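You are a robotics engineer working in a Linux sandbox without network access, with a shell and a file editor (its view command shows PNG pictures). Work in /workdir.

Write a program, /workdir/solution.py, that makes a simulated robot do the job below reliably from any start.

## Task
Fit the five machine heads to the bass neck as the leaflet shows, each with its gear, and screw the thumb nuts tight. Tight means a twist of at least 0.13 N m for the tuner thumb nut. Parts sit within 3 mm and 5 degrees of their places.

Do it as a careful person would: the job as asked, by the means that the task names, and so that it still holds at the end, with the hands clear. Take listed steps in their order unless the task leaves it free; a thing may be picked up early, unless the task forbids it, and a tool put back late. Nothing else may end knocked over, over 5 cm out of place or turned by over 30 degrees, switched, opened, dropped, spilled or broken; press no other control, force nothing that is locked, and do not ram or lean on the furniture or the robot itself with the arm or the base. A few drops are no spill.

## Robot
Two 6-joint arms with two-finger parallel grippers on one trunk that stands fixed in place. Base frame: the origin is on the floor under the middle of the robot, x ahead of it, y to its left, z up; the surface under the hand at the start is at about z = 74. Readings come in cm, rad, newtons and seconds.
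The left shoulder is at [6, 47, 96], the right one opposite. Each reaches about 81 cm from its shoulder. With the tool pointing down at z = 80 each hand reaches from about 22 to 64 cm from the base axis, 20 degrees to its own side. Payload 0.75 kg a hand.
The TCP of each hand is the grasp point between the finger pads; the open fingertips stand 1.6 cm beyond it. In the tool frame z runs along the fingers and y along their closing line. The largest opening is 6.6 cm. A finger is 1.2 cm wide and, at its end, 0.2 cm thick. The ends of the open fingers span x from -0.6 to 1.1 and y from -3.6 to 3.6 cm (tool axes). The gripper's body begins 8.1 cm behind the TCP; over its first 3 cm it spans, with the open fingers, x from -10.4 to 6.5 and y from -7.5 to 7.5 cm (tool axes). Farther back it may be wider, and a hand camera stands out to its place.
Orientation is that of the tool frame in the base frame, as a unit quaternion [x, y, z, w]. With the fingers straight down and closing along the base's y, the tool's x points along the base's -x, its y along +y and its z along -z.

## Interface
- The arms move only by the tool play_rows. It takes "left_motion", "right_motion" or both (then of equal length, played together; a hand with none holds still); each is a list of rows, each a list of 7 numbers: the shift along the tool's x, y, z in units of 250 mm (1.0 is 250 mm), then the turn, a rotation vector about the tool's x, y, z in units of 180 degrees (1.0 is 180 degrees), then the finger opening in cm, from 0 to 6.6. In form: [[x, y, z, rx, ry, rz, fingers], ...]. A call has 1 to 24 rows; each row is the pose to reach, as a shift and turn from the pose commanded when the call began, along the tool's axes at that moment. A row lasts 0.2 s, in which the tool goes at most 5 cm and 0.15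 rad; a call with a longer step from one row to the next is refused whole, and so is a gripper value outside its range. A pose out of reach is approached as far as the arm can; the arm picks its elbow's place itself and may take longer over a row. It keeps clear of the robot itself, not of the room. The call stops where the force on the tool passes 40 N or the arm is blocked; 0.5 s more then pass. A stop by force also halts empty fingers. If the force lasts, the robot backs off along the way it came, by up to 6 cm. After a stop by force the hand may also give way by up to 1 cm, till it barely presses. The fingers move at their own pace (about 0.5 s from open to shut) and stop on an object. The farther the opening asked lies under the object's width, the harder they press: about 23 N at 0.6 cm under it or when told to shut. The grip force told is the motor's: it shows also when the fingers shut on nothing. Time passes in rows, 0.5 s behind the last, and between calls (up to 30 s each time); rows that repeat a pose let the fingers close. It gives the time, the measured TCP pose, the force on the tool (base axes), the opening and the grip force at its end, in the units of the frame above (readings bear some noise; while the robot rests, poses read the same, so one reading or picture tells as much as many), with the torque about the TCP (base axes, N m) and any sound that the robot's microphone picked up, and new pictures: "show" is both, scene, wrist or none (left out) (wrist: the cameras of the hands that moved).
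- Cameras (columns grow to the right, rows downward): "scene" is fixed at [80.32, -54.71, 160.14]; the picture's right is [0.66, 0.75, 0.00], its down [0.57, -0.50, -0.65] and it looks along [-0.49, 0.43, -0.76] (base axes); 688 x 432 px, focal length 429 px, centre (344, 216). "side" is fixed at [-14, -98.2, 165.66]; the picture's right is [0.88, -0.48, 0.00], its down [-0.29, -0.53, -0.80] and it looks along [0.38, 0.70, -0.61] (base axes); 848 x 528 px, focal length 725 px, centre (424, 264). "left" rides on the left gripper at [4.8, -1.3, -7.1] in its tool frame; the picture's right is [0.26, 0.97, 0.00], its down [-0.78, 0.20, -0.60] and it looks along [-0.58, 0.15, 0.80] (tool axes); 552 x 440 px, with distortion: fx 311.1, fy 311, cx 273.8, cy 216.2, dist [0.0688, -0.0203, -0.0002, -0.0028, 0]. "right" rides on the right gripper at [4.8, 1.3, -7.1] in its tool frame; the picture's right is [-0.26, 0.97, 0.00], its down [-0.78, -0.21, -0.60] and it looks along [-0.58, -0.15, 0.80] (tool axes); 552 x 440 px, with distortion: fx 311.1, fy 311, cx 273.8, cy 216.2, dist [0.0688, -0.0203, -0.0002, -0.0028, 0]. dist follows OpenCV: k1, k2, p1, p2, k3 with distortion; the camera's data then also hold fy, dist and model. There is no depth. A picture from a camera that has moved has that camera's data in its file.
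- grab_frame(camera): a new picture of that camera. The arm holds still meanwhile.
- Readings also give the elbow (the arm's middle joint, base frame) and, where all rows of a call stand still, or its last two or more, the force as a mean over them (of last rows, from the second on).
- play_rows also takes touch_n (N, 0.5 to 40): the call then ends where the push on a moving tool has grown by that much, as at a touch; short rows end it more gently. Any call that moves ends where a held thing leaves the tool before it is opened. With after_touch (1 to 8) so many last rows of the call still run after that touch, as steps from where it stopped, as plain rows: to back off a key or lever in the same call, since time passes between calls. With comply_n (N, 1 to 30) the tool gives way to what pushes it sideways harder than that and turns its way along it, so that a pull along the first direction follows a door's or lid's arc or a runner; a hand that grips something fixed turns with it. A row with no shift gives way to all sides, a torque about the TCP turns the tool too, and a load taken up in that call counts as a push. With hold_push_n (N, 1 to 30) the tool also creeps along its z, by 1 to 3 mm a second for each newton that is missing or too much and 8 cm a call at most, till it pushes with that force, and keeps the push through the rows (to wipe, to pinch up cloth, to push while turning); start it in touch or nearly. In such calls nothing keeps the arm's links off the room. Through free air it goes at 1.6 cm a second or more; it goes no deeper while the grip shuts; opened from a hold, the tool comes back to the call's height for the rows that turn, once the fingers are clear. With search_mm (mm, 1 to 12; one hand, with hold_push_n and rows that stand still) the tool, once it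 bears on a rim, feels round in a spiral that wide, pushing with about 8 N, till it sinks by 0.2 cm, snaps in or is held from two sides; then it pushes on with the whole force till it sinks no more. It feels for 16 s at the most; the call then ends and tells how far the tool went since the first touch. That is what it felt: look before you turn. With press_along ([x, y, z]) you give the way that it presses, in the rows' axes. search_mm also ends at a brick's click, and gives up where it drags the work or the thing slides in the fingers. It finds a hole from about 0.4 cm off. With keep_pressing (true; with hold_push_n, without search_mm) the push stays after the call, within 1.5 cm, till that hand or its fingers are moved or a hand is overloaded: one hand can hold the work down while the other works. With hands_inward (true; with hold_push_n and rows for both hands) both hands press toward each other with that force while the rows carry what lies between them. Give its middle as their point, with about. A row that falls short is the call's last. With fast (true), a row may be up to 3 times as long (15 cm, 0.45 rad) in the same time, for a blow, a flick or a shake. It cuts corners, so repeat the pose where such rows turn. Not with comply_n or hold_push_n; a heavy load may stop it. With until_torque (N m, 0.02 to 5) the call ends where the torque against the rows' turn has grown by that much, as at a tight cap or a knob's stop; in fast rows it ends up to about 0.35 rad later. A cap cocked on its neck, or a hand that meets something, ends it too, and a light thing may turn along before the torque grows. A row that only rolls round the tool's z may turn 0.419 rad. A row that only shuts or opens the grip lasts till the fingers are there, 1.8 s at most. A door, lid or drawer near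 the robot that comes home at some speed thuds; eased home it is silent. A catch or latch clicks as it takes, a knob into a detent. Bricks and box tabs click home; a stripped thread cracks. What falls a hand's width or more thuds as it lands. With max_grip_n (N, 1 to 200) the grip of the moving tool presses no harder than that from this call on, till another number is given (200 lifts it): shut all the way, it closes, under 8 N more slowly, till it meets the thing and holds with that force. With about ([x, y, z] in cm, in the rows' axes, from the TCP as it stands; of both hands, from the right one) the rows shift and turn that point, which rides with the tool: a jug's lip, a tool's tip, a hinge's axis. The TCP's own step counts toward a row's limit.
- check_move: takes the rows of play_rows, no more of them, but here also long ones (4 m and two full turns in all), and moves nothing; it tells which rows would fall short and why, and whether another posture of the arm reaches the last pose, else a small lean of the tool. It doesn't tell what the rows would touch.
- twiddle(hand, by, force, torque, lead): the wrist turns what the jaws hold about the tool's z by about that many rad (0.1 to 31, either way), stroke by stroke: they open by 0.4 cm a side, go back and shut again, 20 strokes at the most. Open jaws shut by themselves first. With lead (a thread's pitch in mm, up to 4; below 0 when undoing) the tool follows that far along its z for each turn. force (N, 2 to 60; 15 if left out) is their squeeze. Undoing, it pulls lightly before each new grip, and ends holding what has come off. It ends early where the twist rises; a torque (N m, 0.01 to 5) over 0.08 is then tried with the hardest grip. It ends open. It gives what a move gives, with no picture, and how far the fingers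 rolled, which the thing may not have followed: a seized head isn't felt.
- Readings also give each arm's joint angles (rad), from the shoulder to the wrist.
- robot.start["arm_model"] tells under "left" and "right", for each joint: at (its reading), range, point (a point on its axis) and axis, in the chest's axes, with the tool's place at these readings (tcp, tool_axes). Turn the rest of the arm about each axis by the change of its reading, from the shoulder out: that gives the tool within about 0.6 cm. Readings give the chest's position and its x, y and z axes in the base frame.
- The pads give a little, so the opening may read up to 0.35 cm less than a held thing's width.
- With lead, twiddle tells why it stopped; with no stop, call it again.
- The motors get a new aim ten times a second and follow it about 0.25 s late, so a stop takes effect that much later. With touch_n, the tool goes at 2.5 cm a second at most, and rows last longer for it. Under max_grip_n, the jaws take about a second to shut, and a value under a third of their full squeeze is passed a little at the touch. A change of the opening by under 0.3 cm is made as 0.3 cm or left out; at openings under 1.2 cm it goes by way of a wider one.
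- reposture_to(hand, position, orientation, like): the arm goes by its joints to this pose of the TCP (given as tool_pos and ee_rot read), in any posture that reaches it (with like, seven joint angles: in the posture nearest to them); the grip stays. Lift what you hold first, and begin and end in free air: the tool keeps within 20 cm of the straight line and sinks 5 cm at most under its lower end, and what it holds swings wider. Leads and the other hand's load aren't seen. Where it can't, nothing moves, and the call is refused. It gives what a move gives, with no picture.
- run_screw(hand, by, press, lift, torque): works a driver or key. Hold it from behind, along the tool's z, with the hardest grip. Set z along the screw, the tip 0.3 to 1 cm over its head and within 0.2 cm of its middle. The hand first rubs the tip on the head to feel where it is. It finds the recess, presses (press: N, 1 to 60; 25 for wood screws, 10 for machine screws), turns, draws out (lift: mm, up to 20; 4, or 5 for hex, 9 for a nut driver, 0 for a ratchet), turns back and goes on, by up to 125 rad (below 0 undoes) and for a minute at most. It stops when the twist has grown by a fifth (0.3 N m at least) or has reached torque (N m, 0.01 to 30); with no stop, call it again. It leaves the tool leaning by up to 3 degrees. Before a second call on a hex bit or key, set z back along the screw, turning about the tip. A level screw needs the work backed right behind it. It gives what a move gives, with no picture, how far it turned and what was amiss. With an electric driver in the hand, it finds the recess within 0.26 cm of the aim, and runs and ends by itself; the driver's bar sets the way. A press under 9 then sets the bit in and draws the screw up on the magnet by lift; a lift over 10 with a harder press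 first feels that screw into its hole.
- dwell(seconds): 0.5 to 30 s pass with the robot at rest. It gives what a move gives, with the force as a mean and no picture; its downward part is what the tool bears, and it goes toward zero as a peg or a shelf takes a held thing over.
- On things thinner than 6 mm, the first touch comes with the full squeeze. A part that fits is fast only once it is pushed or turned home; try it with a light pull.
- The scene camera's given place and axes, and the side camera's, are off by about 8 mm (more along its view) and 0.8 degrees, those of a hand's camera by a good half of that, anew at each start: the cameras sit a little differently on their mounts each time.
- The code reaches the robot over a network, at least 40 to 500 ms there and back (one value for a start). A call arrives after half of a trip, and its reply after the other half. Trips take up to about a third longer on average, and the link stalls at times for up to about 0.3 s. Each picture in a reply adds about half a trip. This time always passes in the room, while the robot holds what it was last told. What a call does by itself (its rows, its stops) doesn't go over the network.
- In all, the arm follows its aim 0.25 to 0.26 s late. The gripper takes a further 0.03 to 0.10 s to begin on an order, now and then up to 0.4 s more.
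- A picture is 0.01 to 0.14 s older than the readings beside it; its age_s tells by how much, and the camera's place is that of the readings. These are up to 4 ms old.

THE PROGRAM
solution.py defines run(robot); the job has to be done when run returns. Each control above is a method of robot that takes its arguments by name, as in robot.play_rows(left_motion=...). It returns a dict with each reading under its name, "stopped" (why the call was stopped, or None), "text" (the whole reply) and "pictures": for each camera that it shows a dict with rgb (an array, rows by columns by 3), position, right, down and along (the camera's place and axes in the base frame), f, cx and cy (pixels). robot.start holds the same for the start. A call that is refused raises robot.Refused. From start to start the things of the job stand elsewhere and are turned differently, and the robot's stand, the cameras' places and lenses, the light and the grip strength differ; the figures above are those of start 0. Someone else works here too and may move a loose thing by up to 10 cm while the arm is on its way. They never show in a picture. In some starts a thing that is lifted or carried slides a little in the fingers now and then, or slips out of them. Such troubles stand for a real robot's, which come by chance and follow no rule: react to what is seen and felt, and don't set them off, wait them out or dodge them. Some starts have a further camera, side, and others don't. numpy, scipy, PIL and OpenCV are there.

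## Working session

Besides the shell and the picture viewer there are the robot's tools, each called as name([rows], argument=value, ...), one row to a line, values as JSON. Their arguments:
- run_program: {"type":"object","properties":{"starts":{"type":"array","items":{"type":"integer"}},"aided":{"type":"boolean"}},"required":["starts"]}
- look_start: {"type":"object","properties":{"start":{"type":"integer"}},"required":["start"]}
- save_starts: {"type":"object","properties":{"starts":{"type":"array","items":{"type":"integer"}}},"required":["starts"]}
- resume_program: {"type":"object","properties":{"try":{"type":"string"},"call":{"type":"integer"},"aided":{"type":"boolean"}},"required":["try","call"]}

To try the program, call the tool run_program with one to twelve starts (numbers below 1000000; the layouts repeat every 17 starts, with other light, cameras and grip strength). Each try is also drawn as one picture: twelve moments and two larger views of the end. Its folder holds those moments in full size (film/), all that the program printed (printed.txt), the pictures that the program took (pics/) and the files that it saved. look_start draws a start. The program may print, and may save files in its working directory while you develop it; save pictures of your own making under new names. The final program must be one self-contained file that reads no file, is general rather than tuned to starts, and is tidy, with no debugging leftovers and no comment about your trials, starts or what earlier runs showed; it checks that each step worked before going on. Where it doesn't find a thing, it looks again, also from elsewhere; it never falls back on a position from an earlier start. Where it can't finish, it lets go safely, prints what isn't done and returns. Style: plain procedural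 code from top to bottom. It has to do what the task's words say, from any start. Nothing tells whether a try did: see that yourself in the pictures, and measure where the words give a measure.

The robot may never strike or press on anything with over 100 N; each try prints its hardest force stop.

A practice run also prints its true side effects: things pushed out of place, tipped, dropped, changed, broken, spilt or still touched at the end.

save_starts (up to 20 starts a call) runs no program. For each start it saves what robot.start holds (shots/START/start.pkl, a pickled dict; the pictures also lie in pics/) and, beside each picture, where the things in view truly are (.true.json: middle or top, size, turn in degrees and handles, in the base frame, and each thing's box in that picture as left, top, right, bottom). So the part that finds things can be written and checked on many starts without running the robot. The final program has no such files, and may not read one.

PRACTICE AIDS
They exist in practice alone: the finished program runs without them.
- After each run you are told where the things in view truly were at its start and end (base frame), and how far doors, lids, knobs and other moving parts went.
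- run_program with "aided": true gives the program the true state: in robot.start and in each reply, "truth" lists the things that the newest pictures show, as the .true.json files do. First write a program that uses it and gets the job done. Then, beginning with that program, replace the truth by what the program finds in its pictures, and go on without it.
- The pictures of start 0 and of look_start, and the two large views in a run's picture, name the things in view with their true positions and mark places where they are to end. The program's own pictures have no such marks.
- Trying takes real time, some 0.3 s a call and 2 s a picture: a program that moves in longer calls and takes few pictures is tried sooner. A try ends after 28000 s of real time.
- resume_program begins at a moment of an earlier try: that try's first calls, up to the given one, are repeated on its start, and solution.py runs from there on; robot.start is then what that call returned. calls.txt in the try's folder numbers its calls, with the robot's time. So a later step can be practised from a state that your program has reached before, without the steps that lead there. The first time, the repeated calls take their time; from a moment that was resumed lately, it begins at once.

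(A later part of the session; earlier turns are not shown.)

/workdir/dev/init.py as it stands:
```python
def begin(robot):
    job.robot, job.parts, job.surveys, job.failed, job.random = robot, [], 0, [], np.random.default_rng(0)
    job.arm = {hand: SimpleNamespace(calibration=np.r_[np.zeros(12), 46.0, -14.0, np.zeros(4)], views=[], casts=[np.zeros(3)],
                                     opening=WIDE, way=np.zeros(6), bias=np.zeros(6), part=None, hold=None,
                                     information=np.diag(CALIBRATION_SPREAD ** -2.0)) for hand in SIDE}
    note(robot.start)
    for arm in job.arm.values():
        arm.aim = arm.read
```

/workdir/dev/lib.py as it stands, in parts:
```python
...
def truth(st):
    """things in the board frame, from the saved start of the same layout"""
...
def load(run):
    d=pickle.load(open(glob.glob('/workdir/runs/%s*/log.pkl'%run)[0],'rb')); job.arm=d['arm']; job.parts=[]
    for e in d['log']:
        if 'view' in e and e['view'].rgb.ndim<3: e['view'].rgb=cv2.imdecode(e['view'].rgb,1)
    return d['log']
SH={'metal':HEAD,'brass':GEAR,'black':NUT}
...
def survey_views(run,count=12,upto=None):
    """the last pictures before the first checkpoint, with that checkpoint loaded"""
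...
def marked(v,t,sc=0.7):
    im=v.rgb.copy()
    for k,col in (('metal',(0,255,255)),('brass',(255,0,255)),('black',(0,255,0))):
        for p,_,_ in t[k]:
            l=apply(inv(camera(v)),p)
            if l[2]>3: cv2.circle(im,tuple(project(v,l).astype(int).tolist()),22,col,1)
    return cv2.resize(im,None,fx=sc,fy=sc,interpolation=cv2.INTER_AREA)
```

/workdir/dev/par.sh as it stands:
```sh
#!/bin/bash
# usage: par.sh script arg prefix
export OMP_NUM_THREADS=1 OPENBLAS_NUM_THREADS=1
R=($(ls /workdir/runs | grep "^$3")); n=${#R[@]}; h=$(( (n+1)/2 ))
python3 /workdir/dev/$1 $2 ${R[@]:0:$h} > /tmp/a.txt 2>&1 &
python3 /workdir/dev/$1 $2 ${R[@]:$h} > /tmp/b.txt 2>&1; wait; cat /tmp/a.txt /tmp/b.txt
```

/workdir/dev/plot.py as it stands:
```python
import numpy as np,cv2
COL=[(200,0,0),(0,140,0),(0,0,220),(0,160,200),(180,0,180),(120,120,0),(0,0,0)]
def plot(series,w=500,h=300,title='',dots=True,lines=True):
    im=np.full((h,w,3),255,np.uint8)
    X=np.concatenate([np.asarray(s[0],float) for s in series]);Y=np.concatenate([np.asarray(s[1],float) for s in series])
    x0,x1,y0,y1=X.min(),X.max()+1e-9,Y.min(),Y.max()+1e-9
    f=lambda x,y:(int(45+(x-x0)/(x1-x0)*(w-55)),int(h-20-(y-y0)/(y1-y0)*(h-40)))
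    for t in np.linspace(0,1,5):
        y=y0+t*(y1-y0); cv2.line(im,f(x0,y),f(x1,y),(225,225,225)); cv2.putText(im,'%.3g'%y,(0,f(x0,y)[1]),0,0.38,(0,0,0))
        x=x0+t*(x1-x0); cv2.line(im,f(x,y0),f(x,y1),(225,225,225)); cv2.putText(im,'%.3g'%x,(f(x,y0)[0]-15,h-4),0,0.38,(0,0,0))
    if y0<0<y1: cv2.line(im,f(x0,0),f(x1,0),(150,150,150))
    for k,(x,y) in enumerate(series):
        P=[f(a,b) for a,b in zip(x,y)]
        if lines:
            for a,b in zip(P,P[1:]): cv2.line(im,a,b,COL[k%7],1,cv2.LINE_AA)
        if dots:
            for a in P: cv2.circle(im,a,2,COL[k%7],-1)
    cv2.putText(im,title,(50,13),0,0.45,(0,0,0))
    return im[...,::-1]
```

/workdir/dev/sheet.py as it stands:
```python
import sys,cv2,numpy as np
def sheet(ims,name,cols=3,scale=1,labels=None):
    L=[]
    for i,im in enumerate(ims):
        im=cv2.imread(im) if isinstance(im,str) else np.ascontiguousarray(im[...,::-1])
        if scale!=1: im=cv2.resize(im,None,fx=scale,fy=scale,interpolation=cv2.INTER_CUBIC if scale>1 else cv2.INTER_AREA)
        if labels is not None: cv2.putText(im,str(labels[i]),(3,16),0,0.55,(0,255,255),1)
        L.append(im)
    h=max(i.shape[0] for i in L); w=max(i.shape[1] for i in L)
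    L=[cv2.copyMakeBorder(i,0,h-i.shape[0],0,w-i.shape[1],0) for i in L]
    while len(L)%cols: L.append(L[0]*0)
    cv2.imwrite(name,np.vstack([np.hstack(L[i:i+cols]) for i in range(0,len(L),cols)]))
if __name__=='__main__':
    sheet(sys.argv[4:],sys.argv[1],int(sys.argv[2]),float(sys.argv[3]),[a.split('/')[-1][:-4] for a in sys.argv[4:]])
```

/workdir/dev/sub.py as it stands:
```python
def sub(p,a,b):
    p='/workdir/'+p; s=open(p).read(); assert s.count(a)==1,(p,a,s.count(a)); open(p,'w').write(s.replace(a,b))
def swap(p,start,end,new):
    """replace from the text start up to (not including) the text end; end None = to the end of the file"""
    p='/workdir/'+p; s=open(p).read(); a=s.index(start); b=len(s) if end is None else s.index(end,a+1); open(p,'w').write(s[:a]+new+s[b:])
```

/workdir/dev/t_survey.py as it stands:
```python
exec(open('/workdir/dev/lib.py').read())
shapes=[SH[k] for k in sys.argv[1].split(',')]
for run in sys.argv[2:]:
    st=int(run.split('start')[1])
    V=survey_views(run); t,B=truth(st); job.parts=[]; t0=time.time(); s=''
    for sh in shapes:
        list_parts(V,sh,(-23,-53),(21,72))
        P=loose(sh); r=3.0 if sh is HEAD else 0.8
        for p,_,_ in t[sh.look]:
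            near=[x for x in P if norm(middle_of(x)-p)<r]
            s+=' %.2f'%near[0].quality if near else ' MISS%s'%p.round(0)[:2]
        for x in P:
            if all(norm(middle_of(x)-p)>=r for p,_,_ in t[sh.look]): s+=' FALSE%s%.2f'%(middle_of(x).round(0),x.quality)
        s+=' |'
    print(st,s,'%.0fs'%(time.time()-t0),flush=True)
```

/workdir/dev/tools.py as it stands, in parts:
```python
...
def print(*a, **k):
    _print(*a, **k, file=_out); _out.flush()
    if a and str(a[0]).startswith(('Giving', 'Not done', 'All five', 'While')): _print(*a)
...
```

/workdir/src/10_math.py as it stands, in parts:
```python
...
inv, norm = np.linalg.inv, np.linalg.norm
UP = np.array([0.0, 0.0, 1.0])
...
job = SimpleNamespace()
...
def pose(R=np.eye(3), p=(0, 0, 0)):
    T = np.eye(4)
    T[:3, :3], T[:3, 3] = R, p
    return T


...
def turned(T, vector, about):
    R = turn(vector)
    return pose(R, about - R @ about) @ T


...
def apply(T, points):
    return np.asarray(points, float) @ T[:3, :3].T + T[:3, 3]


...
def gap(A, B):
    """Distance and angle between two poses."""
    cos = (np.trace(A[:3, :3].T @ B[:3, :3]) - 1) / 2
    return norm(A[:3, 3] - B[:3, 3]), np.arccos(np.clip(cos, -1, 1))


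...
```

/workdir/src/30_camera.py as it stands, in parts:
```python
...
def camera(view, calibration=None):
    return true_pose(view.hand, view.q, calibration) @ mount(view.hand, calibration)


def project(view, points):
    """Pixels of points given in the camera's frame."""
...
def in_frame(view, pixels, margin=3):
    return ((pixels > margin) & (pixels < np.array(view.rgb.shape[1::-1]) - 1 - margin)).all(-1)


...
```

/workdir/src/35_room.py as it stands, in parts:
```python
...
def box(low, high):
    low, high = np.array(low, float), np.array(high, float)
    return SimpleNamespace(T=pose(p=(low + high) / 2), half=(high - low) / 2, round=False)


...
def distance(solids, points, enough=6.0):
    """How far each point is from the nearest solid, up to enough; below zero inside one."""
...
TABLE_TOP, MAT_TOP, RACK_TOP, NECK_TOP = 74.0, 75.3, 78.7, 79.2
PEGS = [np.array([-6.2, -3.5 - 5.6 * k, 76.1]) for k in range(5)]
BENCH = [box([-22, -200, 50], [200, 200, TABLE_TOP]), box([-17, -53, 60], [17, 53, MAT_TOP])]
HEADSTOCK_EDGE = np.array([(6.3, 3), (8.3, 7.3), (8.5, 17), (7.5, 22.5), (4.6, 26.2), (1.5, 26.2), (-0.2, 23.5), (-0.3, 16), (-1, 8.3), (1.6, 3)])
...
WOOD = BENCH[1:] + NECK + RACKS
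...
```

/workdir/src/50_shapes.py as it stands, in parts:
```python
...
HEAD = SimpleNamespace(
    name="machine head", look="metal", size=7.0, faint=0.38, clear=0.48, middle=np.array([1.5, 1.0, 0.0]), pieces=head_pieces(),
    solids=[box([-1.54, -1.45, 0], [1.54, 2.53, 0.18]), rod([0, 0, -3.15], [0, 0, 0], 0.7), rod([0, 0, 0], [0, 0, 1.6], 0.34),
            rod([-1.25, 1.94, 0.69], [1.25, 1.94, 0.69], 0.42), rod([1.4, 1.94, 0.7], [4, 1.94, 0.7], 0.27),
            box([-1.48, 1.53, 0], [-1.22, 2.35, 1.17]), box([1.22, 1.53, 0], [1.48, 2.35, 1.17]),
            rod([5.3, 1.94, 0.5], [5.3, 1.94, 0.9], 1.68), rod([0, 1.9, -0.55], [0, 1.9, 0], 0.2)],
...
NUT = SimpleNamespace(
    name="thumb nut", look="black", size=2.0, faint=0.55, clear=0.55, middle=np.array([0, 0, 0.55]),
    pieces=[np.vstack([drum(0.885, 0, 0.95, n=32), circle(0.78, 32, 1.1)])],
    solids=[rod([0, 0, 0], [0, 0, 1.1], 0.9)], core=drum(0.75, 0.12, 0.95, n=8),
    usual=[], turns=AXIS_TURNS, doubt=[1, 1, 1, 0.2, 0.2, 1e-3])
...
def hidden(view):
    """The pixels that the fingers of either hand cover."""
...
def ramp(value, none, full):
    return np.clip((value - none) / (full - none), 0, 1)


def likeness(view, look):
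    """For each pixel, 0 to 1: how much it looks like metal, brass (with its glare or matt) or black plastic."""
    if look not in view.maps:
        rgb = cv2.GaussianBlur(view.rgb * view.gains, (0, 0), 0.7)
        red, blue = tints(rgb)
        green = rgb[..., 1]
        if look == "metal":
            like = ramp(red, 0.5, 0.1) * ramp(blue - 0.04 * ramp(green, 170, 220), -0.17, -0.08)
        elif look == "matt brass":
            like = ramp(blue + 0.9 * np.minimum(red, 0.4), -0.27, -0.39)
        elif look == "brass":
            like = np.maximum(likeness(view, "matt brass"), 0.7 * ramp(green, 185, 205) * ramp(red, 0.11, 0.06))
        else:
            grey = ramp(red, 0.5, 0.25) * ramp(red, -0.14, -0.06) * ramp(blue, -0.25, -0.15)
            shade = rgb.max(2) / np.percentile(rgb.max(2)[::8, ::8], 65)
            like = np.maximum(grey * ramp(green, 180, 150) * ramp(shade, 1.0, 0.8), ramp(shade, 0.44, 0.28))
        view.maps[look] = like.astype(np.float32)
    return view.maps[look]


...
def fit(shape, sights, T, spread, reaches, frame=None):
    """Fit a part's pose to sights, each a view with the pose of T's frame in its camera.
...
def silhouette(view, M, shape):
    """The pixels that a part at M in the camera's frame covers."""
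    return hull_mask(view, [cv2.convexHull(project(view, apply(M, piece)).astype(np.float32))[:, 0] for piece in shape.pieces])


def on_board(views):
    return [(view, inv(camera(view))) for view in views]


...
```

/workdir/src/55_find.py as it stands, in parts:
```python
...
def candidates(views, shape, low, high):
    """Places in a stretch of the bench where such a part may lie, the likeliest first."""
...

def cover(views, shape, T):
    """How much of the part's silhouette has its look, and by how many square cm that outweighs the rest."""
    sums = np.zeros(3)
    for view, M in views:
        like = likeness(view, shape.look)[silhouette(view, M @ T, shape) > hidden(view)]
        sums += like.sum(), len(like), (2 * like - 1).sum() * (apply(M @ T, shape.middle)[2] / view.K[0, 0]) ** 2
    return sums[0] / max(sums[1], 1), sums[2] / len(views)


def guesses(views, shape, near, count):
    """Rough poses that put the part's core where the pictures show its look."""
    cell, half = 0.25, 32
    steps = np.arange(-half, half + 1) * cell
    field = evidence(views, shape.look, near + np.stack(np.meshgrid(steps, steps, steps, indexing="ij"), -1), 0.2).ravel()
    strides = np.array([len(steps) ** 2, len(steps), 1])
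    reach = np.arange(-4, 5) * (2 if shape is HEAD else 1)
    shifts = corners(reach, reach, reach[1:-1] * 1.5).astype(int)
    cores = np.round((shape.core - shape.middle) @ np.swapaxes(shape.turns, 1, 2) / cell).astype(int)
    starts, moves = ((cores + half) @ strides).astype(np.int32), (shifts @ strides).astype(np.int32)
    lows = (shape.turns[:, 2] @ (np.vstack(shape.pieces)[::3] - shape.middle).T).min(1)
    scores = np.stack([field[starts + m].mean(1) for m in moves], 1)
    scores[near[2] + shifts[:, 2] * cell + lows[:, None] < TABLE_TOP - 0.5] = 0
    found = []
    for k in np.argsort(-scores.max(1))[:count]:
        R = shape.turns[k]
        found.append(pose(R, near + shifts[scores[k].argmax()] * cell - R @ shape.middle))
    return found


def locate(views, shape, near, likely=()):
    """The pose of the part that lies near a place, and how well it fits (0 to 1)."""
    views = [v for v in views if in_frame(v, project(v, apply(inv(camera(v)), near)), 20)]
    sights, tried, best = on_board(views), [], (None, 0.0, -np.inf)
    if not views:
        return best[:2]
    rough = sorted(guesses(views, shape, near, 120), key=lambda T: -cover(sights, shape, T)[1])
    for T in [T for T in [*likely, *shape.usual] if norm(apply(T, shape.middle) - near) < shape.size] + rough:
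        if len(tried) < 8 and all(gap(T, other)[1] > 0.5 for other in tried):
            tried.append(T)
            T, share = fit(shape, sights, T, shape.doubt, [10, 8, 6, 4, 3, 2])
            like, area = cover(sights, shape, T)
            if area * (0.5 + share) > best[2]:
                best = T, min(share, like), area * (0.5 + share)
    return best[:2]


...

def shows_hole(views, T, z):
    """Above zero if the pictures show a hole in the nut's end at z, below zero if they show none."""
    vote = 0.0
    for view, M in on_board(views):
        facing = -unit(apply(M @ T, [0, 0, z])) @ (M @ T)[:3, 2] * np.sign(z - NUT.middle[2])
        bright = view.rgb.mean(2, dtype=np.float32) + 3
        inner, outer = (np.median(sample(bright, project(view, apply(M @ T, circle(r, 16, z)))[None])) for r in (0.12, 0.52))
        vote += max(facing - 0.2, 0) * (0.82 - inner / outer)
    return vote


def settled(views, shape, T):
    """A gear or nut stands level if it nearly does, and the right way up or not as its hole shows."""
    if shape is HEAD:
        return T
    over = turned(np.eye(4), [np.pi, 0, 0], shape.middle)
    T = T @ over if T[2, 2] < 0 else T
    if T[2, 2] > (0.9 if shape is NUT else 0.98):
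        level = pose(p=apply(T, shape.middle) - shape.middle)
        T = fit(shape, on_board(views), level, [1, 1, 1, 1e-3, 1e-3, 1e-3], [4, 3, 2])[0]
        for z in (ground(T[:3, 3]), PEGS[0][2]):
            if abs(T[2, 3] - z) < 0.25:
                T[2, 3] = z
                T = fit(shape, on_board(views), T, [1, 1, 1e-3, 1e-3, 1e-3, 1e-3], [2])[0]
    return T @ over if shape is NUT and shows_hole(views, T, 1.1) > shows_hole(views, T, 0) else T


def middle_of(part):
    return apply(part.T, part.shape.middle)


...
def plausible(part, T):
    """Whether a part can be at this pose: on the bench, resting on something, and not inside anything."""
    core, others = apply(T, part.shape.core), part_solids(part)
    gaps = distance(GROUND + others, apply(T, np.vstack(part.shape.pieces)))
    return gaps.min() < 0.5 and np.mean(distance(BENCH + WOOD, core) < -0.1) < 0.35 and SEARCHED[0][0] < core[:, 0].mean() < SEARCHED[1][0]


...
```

```bash
cd /workdir; rm -f v/a.png; python3 - <<'E'
exec(open('/workdir/dev/lib.py').read())
ims=[]
for st,i,look_ in ((5,1,'brass'),(8,1,'brass'),(9,0,'black'),(8,0,'black'),(7,8,'metal'),(7,11,'metal')):
    V=survey_views('042_start%d'%st); t,B=truth(st); v=V[i]
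    ims+=[marked(v,t,0.8), cv2.resize((likeness(v,look_)[...,None]*[255,255,255]*(1-0.7*hidden(v))[...,None]).astype(np.uint8),None,fx=.8,fy=.8)]
    job.parts=[]
    c=candidates(V,SH[look_],*SEARCHED); print(st,look_,len(c),[p.round(0).astype(int).tolist() for p in c[:16]])
sheet(ims,'v/a.png',4)
E
```

```text
5 brass 76 [[-6, -9, 77], [-6, -53, 77], [-6, -20, 77], [-3, -53, 77], [-6, -15, 77], [-6, -26, 77], [-6, -4, 77], [-11, -53, 77], [11, 38, 79], [-18, 21, 75], [17, 14, 80], [-18, 16, 75], [19, -33, 74], [-18, 42, 75], [-18, 28, 75], [-18, -37, 75]]
8 brass 83 [[-6, -4, 77], [-6, -26, 77], [-6, -9, 77], [-6, -15, 77], [-6, -21, 77], [-3, -53, 77], [-6, -53, 77], [17, 16, 79], [9, -53, 77], [-18, 18, 75], [4, -17, 80], [7, 21, 80], [-13, -53, 77], [-18, 28, 74], [12, 43, 79], [11, 46, 79]]
9 black 61 [[12, 7, 76], [-5, 2, 76], [-7, 10, 76], [8, -15, 76], [-10, -33, 76], [14, 60, 74], [2, 3, 76], [-7, 32, 76], [-1, -44, 79], [-6, 61, 74], [1, -3, 76], [1, -13, 76], [1, -5, 76], [1, -22, 76], [1, -37, 77], [1, -16, 76]]
8 black 45 [[-15, 11, 76], [-10, 4, 76], [11, -1, 76], [-3, 10, 76], [-5, -31, 76], [-16, 23, 76], [-10, 51, 76], [19, 41, 79], [9, 49, 77], [-20, 27, 74], [-7, 51, 76], [10, 52, 76], [-20, 36, 74], [-20, 33, 74], [-20, 22, 74], [19, 49, 80]]
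7 metal 18 [[-9, 51, 78], [-20, 36, 76], [-20, -1, 77], [6, 53, 77], [15, 32, 79], [1, 53, 77], [10, 30, 79], [-20, -19, 77], [-20, -9, 77], [11, 41, 80], [-20, 7, 77], [-5, -33, 77], [-2, 6, 76], [19, -30, 76], [1, -17, 76], [-1, -7, 76]]
7 metal 18 [[-9, 51, 78], [-20, 36, 76], [-20, -1, 77], [6, 53, 77], [15, 32, 79], [1, 53, 77], [10, 30, 79], [-20, -19, 77], [-20, -9, 77], [11, 41, 80], [-20, 7, 77], [-5, -33, 77], [-2, 6, 76], [19, -30, 76], [1, -17, 76], [-1, -7, 76]]
```

View /workdir/v/a.png

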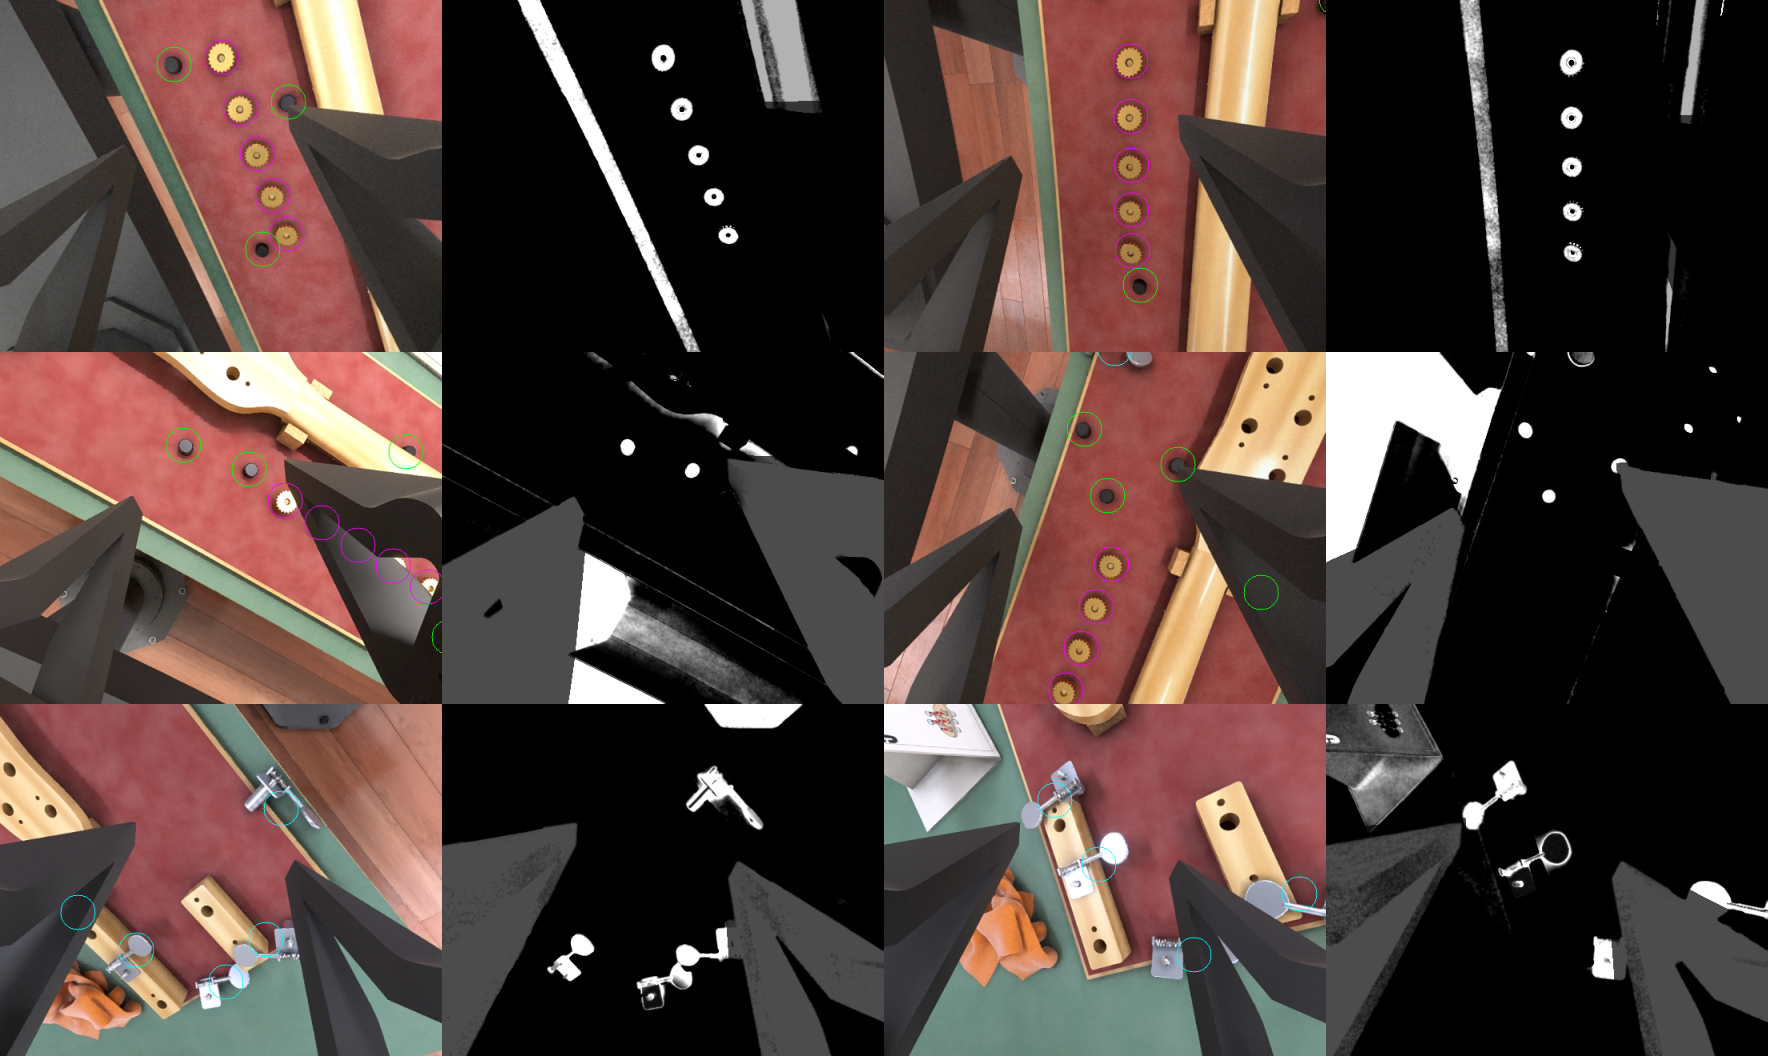

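```bash
cd /workdir; python3 - <<'E'
exec(open('/workdir/dev/sub.py').read())
sub('src/50_shapes.py','ramp(blue + 0.9 * np.minimum(red, 0.4), -0.27, -0.39)','ramp(blue + 0.9 * np.clip(red, 0.05, 0.35), -0.27, -0.39)')
sub('src/50_shapes.py','''        rgb = cv2.GaussianBlur(view.rgb * view.gains, (0, 0), 0.7)
''','''        rgb = cv2.GaussianBlur(view.rgb.astype(np.float32), (0, 0), 0.7)
        rgb *= 1 + (view.gains - 1) * ramp(rgb.min(2, keepdims=True), 250, 210)
''')
E
python3 - <<'E'
exec(open('/workdir/dev/lib.py').read())
for st,look_ in ((9,'black'),(8,'black'),(8,'brass'),(6,'black'),(14,'black'),(7,'black')):
    V=survey_views('042_start%d'%st); t,B=truth(st); job.parts=[]; sh=SH[look_]
    for p,_,_ in t[look_]:
        c=min(candidates(V,sh,p[:2]-5,p[:2]+5) or [p],key=lambda c:norm(c-p))
        T,q=locate(V,sh,c)
        n=sum(in_frame(v, project(v, apply(inv(camera(v)), c)), 20) for v in V); nb=sum(apply(inv(camera(v)), c)[2]<4 and in_frame(v, project(v, apply(inv(camera(v)), c)), 20) for v in V)
        print(st,look_,p.round(1),(c-p).round(1),(apply(T,sh.middle)-p).round(2),'q %.2f'%q,'cover',np.round(cover(on_board([v for v in V if in_frame(v, project(v, apply(inv(camera(v)), c)), 20)]),sh,T),2),n,nb,plausible(SimpleNamespace(shape=sh),T))
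E
```

```text
9 black [11.8  7.2 75.8] [ 0.1 -0.2  0.1] [ 0.14 -0.2  -0.18] q 0.84 cover [0.84 2.02] 4 0 True
9 black [-5.   2.3 75.8] [ 0.1 -0.2  0.1] [ 0.05 -0.21 -0.21] q 0.79 cover [0.79 1.76] 5 0 True
9 black [-6.8 10.5 75.8] [ 0.1 -0.2  0.1] [ 0.02 -0.21 -0.26] q 0.86 cover [0.86 1.67] 4 0 False
9 black [  8.2 -14.9  75.8] [ 0.1 -0.2  0.1] [ 0.02 -0.18  0.27] q 0.64 cover [0.64 0.32] 4 0 True
9 black [-10.3 -32.5  75.8] [ 0.1 -0.2  0.1] [ 0.04 -0.21 -0.28] q 0.83 cover [0.83 1.54] 3 0 False
8 black [-3.  10.4 75.8] [-0.2 -0.2  0.1] [-0.21 -0.09 -0.16] q 0.75 cover [0.81 1.57] 3 0 False
8 black [-9.6  4.3 75.8] [ 0.1 -0.2  0.1] [-0.19 -0.11 -0.04] q 0.75 cover [0.8 2. ] 3 0 True
8 black [10.8 -0.3 75.8] [-0.2  0.1  0.1] [-0.1  -0.12 -0.1 ] q 0.76 cover [0.8  1.62] 4 0 True
8 black [-15.1  10.9  75.8] [ 0.1 -0.2  0.1] [-0.12 -0.07 -0.25] q 0.80 cover [0.81 2.05] 2 0 False
8 black [ -5.2 -31.2  75.8] [-0.2 -0.2  0.1] [-0.14 -0.13  0.09] q 0.78 cover [0.78 0.93] 4 0 True
8 brass [-6.2 -3.5 76.4] [-0.2 -0.2  0.9] [-0.16 -0.14  0.24] q 0.71 cover [0.71 2.22] 4 0 False
8 brass [-6.2 -9.1 76.4] [-0.2 -0.2  0.9] [-0.15 -0.13  0.36] q 0.65 cover [0.65 1.48] 4 0 False
8 brass [ -6.2 -14.7  76.4] [-0.2 -0.2  0.9] [-0.17 -0.15  0.26] q 0.65 cover [0.65 1.74] 5 0 False
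8 brass [ -6.2 -20.3  76.4] [-0.2 -0.2  0.9] [-0.17 -0.12  0.36] q 0.62 cover [0.62 1.25] 4 0 False
8 brass [ -6.2 -25.9  76.4] [-0.2 -0.2  0.9] [-0.19 -0.12  0.27] q 0.63 cover [0.63 0.93] 4 0 False
6 black [-7.2  5.6 75.8] [ 0.1 -0.2  0.1] [-0.09 -0.04 -0.  ] q 0.82 cover [0.82 2.03] 4 0 True
6 black [ 8.9 -6.9 75.8] [-0.2 -0.2  0.1] [-0.12 -0.06  0.16] q 0.89 cover [0.89 1.69] 4 0 True
6 black [ 7.9 -3.1 75.8] [-0.2  0.1  0.1] [-0.02 -0.06  0.14] q 0.61 cover [0.61 0.46] 5 0 True
6 black [-18.2 -20.7  74.5] [ 0.1 -0.2  0. ] [ 0.03 -0.05  0.04] q 0.89 cover [0.95 2.99] 2 0 True
6 black [-12.  -30.6  75.8] [-0.2 -0.2  0.1] [-0.08 -0.52 -1.03] q 0.80 cover [0.8  1.97] 1 0 False
14 black [11.   5.2 75.8] [-0.2  0.1  0.1] [-0.21  0.07  0.22] q 0.84 cover [0.84 1.53] 5 0 True
14 black [-18.4  -1.7  74.5] [0.3 0.1 0. ] [ 0.09 -0.04  0.56] q 0.81 cover [0.91 1.62] 2 0 True
14 black [-2.4 -3.6 75.8] [-0.2  0.1  0.1] [-0.08  0.18  0.02] q 0.80 cover [0.8  1.54] 4 0 True
14 black [-13.7   0.6  75.8] [-0.2  0.1  0.1] [-0.12  0.2  -0.02] q 0.73 cover [0.73 1.1 ] 3 0 True
14 black [-16.5 -27.4  75.8] [-0.1  0.1  0.1] [-0.2  -0.13 -1.34] q 0.80 cover [0.8  0.66] 3 0 False
7 black [-3.6  3.1 75.8] [ 0.1 -0.2  0.1] [ 0.03 -0.11 -0.09] q 0.80 cover [0.85 1.67] 5 0 True
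7 black [-1.  -7.2 75.8] [ 0.1 -0.2  0.1] [ 0.02 -0.15 -0.09] q 0.78 cover [0.78 1.45] 6 0 True
7 black [  0.3 -17.   75.8] [ 0.1 -0.2  0.1] [ 0.08 -0.26 -0.  ] q 0.66 cover [0.79 1.16] 4 0 True
7 black [-1.9  6.7 75.8] [ 0.1 -0.2  0.1] [ 0.03 -0.09 -0.1 ] q 0.86 cover [0.86 2.55] 5 0 True
7 black [ -4.9 -33.6  75.8] [ 0.1 -0.2  0.1] [-0.27 -0.58 -1.29] q 0.78 cover [0.78 0.96] 2 0 False
```

```bash
cd /workdir; python3 - <<'E'
exec(open('/workdir/dev/sub.py').read())
swap('src/55_find.py','def cover(','def guesses(','''def cover(views, shape, T):
    """How much of the part's silhouette has its look, and by how many pixels that outweighs the rest."""
    like = np.concatenate([likeness(view, shape.look)[silhouette(view, M @ T, shape) > hidden(view)] for view, M in views])
    return like.sum() / max(len(like), 1), (2 * like - 1).sum()


''')
swap('src/55_find.py','def locate(','def shows_hole(','''def standing(shape, near):
    """The pose of a gear or nut that stands level on whatever is under this place."""
    pegs = [T for T in shape.usual if norm((T[:3, 3] - near)[:2]) < 1]
    line = near * [1, 1, 0] + np.arange(TABLE_TOP, near[2] + 0.3, 0.05)[:, None] * UP
    return pegs[0] if pegs else pose(p=near * [1, 1, 0] + line[distance(BENCH + WOOD, line) < 0.01, 2].max(initial=TABLE_TOP) * UP)


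def locate(views, shape, near, likely=()):
    """The pose of the part that lies near a place, and how well it fits (0 to 1). Standing level is preferred."""
    views = [v for v in views if in_frame(v, project(v, apply(inv(camera(v)), near)), 20)]
    sights, starts, best = on_board(views), [], (None, 0.0, -np.inf)
    if not views:
        return best[:2]
    rough = sorted(guesses(views, shape, near, 120), key=lambda T: -cover(sights, shape, T)[1])
    for T in [T for T in [*likely, *shape.usual] if norm(apply(T, shape.middle) - near) < shape.size] + rough:
        if len(starts) < (8 if shape is HEAD else 4) and all(gap(T, other)[1] > 0.5 for other, _, _ in starts):
            starts.append((T, shape.doubt, 0.0))
    if shape is not HEAD:
        starts.append((standing(shape, near), [1, 1, 0.02, 1e-3, 1e-3, 1e-3], 0.3))
    for T, spread, favour in starts:
        T, share = fit(shape, sights, T, spread, [10, 8, 6, 4, 3, 2])
        like, area = cover(sights, shape, T)
        if area * (0.5 + share) + favour * abs(area) > best[2]:
            best = T, min(share, like), area * (0.5 + share) + favour * abs(area)
    return best[:2]


''')
swap('src/55_find.py','def settled(','def middle_of(','''def right_way_up(views, shape, T):
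    """A gear has no top; a nut has its hole at the lower end."""
    over = turned(np.eye(4), [np.pi, 0, 0], shape.middle)
    T = T @ over if T[2, 2] < 0 and shape is not HEAD else T
    return T @ over if shape is NUT and shows_hole(views, T, 1.1) > shows_hole(views, T, 0) else T


''')
sub('src/55_find.py','settled(views, shape, T)','right_way_up(views, shape, T)')
sub('src/55_find.py','gaps.min() < 0.5 and np.mean(distance(BENCH + WOOD, core) < -0.1) < 0.35','gaps.min() < 0.7 and np.mean(distance(BENCH + WOOD, core) < -0.25) < 0.35')
sub('src/35_room.py','box([-22, -200, 50]','box([-20.5, -200, 50]')
E
grep -n "ground(" src/*.py; dev/par.sh t_survey.py metal,brass,black 042_
```

```text
0  0.83 0.78 0.84 0.86 0.82 | 0.66 0.66 0.67 0.65 0.65 | 0.75 0.82 0.71 0.66 0.66 | 61s
1  0.80 0.75 0.84 0.90 0.84 | 0.70 0.69 0.63 0.64 0.71 | 0.69 0.83 0.62 0.72 0.74 | 58s
10  0.82 0.84 0.95 0.84 0.88 | 0.58 0.58 0.55 0.60 0.60 | 0.82 0.77 0.81 0.74 0.75 | 67s
14  0.87 0.84 0.88 0.94 0.96 | 0.70 0.71 0.69 0.70 MISS[ -6. -26.] FALSE[  2. -45.  80.]0.68 | 0.78 0.80 0.77 0.74 0.76 | 58s
15  0.91 0.77 0.86 0.91 0.88 | 0.65 0.62 0.61 0.62 MISS[ -6. -26.] FALSE[ 3. -7. 81.]0.59 | 0.73 0.80 0.83 0.76 0.86 | 64s
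2  0.91 0.88 0.84 0.88 0.86 | 0.69 0.67 0.66 0.70 0.67 | 0.77 0.83 0.79 0.75 0.69 | 60s
3  0.89 0.84 0.87 0.83 0.89 | 0.74 0.72 0.72 0.73 0.73 | 0.83 0.84 0.81 0.81 0.83 | 50s
5  0.92 0.88 0.95 0.89 0.87 | 0.65 0.67 0.68 0.66 0.64 | 0.74 0.83 0.83 0.77 0.77 | 54s
6  0.90 0.68 0.82 0.95 0.79 FALSE[ 8. 20. 79.]0.39 | 0.64 0.52 MISS[ -6. -15.] 0.60 0.64 | 0.78 0.89 0.62 0.90 0.74 | 64s
7  0.92 0.83 0.90 0.92 0.90 | 0.60 0.62 MISS[ -6. -15.] MISS[ -6. -20.] 0.62 FALSE[  6. -41.  81.]0.66 FALSE[ 8.  9. 79.]0.60 | 0.74 0.79 0.66 0.85 0.72 | 71s
8  0.93 0.85 0.92 0.87 0.95 | 0.71 0.64 0.65 0.62 0.63 | 0.71 0.75 0.80 0.73 0.76 | 60s
9  0.90 0.77 0.82 0.86 0.82 | 0.63 0.60 0.57 0.63 0.61 | 0.79 0.79 0.79 0.63 0.80 | 70s
```

```bash
cd /workdir; python3 - <<'E'
exec(open('/workdir/dev/sub.py').read())
sub('src/50_shapes.py','ramp(blue + 0.9 * np.clip(red, 0.05, 0.35), -0.27, -0.39)','ramp(blue - np.interp(red, [0.05, 0.3, 0.4, 0.55], [-0.3, -0.52, -0.52, -0.2]), 0, -0.12)')
sub('src/50_shapes.py','0.7 * ramp(green, 185, 205)','0.65 * ramp(green, 185, 205)')
E
dev/par.sh t_survey.py brass 042_
cat > dev/t_inspect.py <<'E'
exec(open('/workdir/dev/lib.py').read())
for run in sys.argv[2:]:
    st=int(run.split('start')[1]); t,B=truth(st)
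    d=pickle.load(open('/workdir/runs/%s/log.pkl'%run,'rb')); job.arm=d['arm']; G={}
    for e in d['log']:
        if e['tag']=='inspect' and e['shape'] in sys.argv[1].split(',') and 'H' in e: G.setdefault(e['n'],[]).append(e)
    for n,es in list(G.items())[:14]:
        sh=SH[es[0]['shape']]; V=[e['view'] for e in es]
        for v in V: v.rgb=cv2.imdecode(v.rgb,1)
        job.parts=[SimpleNamespace(shape=SH[a],T=T,seat=s) for a,T,s in es[0]['parts']]
        me=min((p for p in job.parts if p.shape is sh),key=lambda p:norm(middle_of(p)-apply(es[0]['H'],sh.middle)))
        T,q=locate(V,sh,middle_of(me),[me.T])
        if T is None: print(st,n,'none'); continue
        m=apply(T,sh.middle); p=min((p for p,_,_ in t[sh.look]),key=lambda p:norm(p-m)); T=right_way_up(V,sh,T)
        print(st,n,sh.look,m.round(1),'off',(m-p).round(2) if norm(m-p)<3 else '-','tilt %.0f'%np.degrees(np.arccos(T[2,2].clip(-1,1))),'q %.2f'%q,'vs old %.2f %.0f'%(norm(m-apply(es[0]['H'],sh.middle)),np.degrees(np.arccos(abs(T[:3,2]@es[0]['H'][:3,2]).clip(0,1)))),'' if plausible(me,T) else 'IMPLAUSIBLE',flush=True)
E
dev/par.sh t_inspect.py brass 042_
```

```text
0  0.75 0.80 0.76 0.76 0.79 | 26s
1  0.76 0.76 0.71 0.70 0.81 | 24s
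10  0.67 0.63 MISS[ -6. -15.] 0.68 0.68 FALSE[11. 32. 79.]0.62 | 23s
14  0.73 0.73 0.73 0.71 0.65 | 23s
15  0.72 0.69 0.70 0.73 0.66 | 21s
2  0.80 0.79 0.74 0.79 0.80 | 22s
3  0.81 0.81 0.80 0.81 0.81 | 22s
5  0.74 0.75 0.77 0.74 0.72 | 25s
6  0.72 0.56 MISS[ -6. -15.] 0.63 0.75 | 19s
7  0.67 0.66 0.60 0.66 0.69 | 21s
8  0.81 0.73 0.73 0.70 0.72 | 21s
9  0.69 0.67 0.58 0.68 0.68 | 24s
10 301 brass [-6.3 -3.5 76.4] off [-0.06  0.01 -0.  ] tilt 0 q 0.74 vs old 0.02 2 
10 334 brass [ 6.  17.4 79.7] off - tilt 0 q 0.57 vs old 0.28 35 
10 343 brass [ 0.2  6.4 78. ] off - tilt 52 q 0.50 vs old 0.26 3 
10 349 brass [ 0.1  6.1 78.4] off - tilt 49 q 0.59 vs old 0.48 2 
10 355 brass [-6.3 -9.1 76.4] off [-0.08  0.   -0.02] tilt 0 q 0.70 vs old 0.02 2 
10 388 brass [ 6.2 17.5 80.3] off - tilt 14 q 0.68 vs old 0.15 12 
10 422 brass [ -6.3 -14.7  76.4] off [-0.1   0.01 -0.02] tilt 0 q 0.68 vs old 0.01 1 
10 447 brass [-13.3   4.2  75.6] off - tilt 0 q 0.69 vs old 0.01 1 
10 558 brass [-10.5  10.   75.7] off - tilt 0 q 0.65 vs old 0.14 43 
10 564 brass [ 6.1 17.4 80.1] off - tilt 32 q 0.72 vs old 0.04 4 
10 596 brass [ -6.3 -20.3  76.4] off [-0.11 -0.01 -0.03] tilt 0 q 0.77 vs old 0.03 2 
10 620 brass [-10.3   3.8  75.6] off - tilt 0 q 0.68 vs old 0.02 1 
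10 731 brass [-10.3  15.8  75.7] off - tilt 0 q 0.68 vs old 0.03 3 
10 834 brass [-0.3  5.3 77.8] off - tilt 90 q 0.08 vs old 1.29 85 
14 402 brass [-6.2 -3.5 76.4] off [-0.05  0.03  0.05] tilt 0 q 0.76 vs old 0.02 1 
14 433 brass [-6.2 -9.1 76.4] off [-0.05  0.02  0.04] tilt 0 q 0.79 vs old 0.02 2 
14 463 brass [ -6.3 -14.7  76.4] off [-0.06  0.02  0.04] tilt 0 q 0.88 vs old 0.02 1 
14 496 brass [ -6.3 -20.3  76.4] off [-0.06  0.01  0.04] tilt 0 q 0.82 vs old 0.03 1 
14 530 brass [ 2.  15.3 79.7] off - tilt 0 q 0.72 vs old 0.04 4 
14 537 brass [ -6.3 -25.9  76.4] off [-0.13  0.05  0.02] tilt 0 q 0.80 vs old 0.03 1 
15 411 brass [-6.2 -3.5 76.4] off [-0.03  0.03 -0.03] tilt 0 q 0.72 vs old 0.01 1 
15 442 brass [-6.2 -9.1 76.4] off [-0.01  0.01 -0.01] tilt 0 q 0.75 vs old 0.02 1 
15 474 brass [ -6.3 -14.7  76.4] off [-0.06  0.01  0.  ] tilt 0 q 0.75 vs old 0.03 1 
15 506 brass [ -6.3 -20.3  76.4] off [-0.05  0.01  0.  ] tilt 0 q 0.66 vs old 0.02 1 
15 537 brass [ -6.3 -25.9  76.4] off [-0.1   0.    0.03] tilt 0 q 0.70 vs old 0.03 2 
2 349 brass [-6.4 -3.5 76.4] off [-0.15  0.04  0.01] tilt 0 q 0.80 vs old 0.03 1 
2 382 brass [-6.3 -9.  76.4] off [-0.12  0.05 -0.01] tilt 0 q 0.81 vs old 0.02 1 
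2 415 brass [ -6.4 -14.7  76.4] off [-0.17  0.04 -0.  ] tilt 0 q 0.82 vs old 0.03 1 
2 446 brass [ -6.4 -20.3  76.4] off [-0.19  0.01 -0.03] tilt 0 q 0.89 vs old 0.04 0 
2 477 brass [ -6.4 -25.9  76.4] off [-0.21  0.01 -0.04] tilt 0 q 0.80 vs old 0.02 1 
5 292 brass [-6.2 -3.5 76.4] off [-0.01 -0.04  0.04] tilt 0 q 0.82 vs old 0.04 1 
5 323 brass [-6.2 -9.1 76.4] off [ 0.02 -0.05  0.01] tilt 0 q 0.78 vs old 0.03 0 
5 355 brass [ -6.2 -14.7  76.4] off [ 0.04 -0.04  0.01] tilt 0 q 0.86 vs old 0.02 1 
5 385 brass [ -6.2 -20.3  76.4] off [ 0.05 -0.04  0.02] tilt 0 q 0.80 vs old 0.02 1 
5 418 brass [ -6.1 -25.9  76.4] off [ 0.05 -0.05  0.02] tilt 0 q 0.85 vs old 0.03 1 
5 450 brass [ 2.  20.9 80.5] off - tilt 10 q 0.69 vs old 0.04 1 
6 589 brass [ 5.9 18.3 75.7] off - tilt 26 q 0.37 vs old 4.08 71 
6 598 brass [-6.2 -3.5 76.4] off [ 0.03 -0.03  0.02] tilt 0 q 0.72 vs old 0.30 33 
6 630 brass [ -6.2 -20.3  76.4] off [ 0.04 -0.02  0.01] tilt 0 q 0.73 vs old 0.38 89 
6 636 brass [-6.2 -9.1 76.4] off [ 0.04 -0.    0.02] tilt 0 q 0.71 vs old 0.30 32 
6 666 brass [ 6.3 11.7 79.7] off - tilt 0 q 0.61 vs old 1.37 88 
6 674 brass [ -6.1 -14.7  76.4] off [ 0.06 -0.02 -0.  ] tilt 0 q 0.70 vs old 0.90 90 
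6 682 brass [ -6.2 -25.9  76.4] off [ 0.04 -0.03 -0.  ] tilt 0 q 0.69 vs old 0.76 77 
6 689 brass [ -6.2 -14.7  76.4] off [ 0.04 -0.02  0.01] tilt 0 q 0.78 vs old 0.02 2 
6 722 brass [ 6.4 11.5 80.2] off - tilt 9 q 0.68 vs old 0.48 49 
8 395 brass [-6.2 -3.5 76.4] off [-0.01 -0.   -0.  ] tilt 0 q 0.70 vs old 0.02 1 
8 426 brass [-6.2 -9.1 76.4] off [-0.02  0.01 -0.  ] tilt 0 q 0.84 vs old 0.03 1 
8 458 brass [ -6.2 -14.7  76.4] off [-0.02 -0.    0.02] tilt 0 q 0.72 vs old 0.02 1 
8 490 brass [ -6.2 -20.3  76.4] off [-0.01  0.01  0.01] tilt 0 q 0.85 vs old 0.03 1 
8 522 brass [ -6.2 -25.9  76.4] off [-0.03  0.01  0.03] tilt 0 q 0.82 vs old 0.02 1 
9 432 brass [-6.2 -3.5 76.4] off [-0.04 -0.   -0.01] tilt 0 q 0.68 vs old 0.02 2 
9 444 brass [-6.2 -9.1 76.4] off [-0.   -0.04  0.01] tilt 0 q 0.70 vs old 0.01 1 
9 478 brass [ -6.2 -14.7  76.4] off [ 0.02 -0.03  0.  ] tilt 0 q 0.65 vs old 0.02 2 
9 516 brass [-6.2 -3.5 76.4] off [-0.03 -0.   -0.02] tilt 0 q 0.67 vs old 0.02 2 
9 547 brass [ -6.2 -20.3  76.4] off [ 0.04 -0.02  0.02] tilt 0 q 0.75 vs old 0.02 2 
9 586 brass [ -6.1 -25.9  76.4] off [ 0.07 -0.04  0.02] tilt 0 q 0.66 vs old 0.01 2 
```

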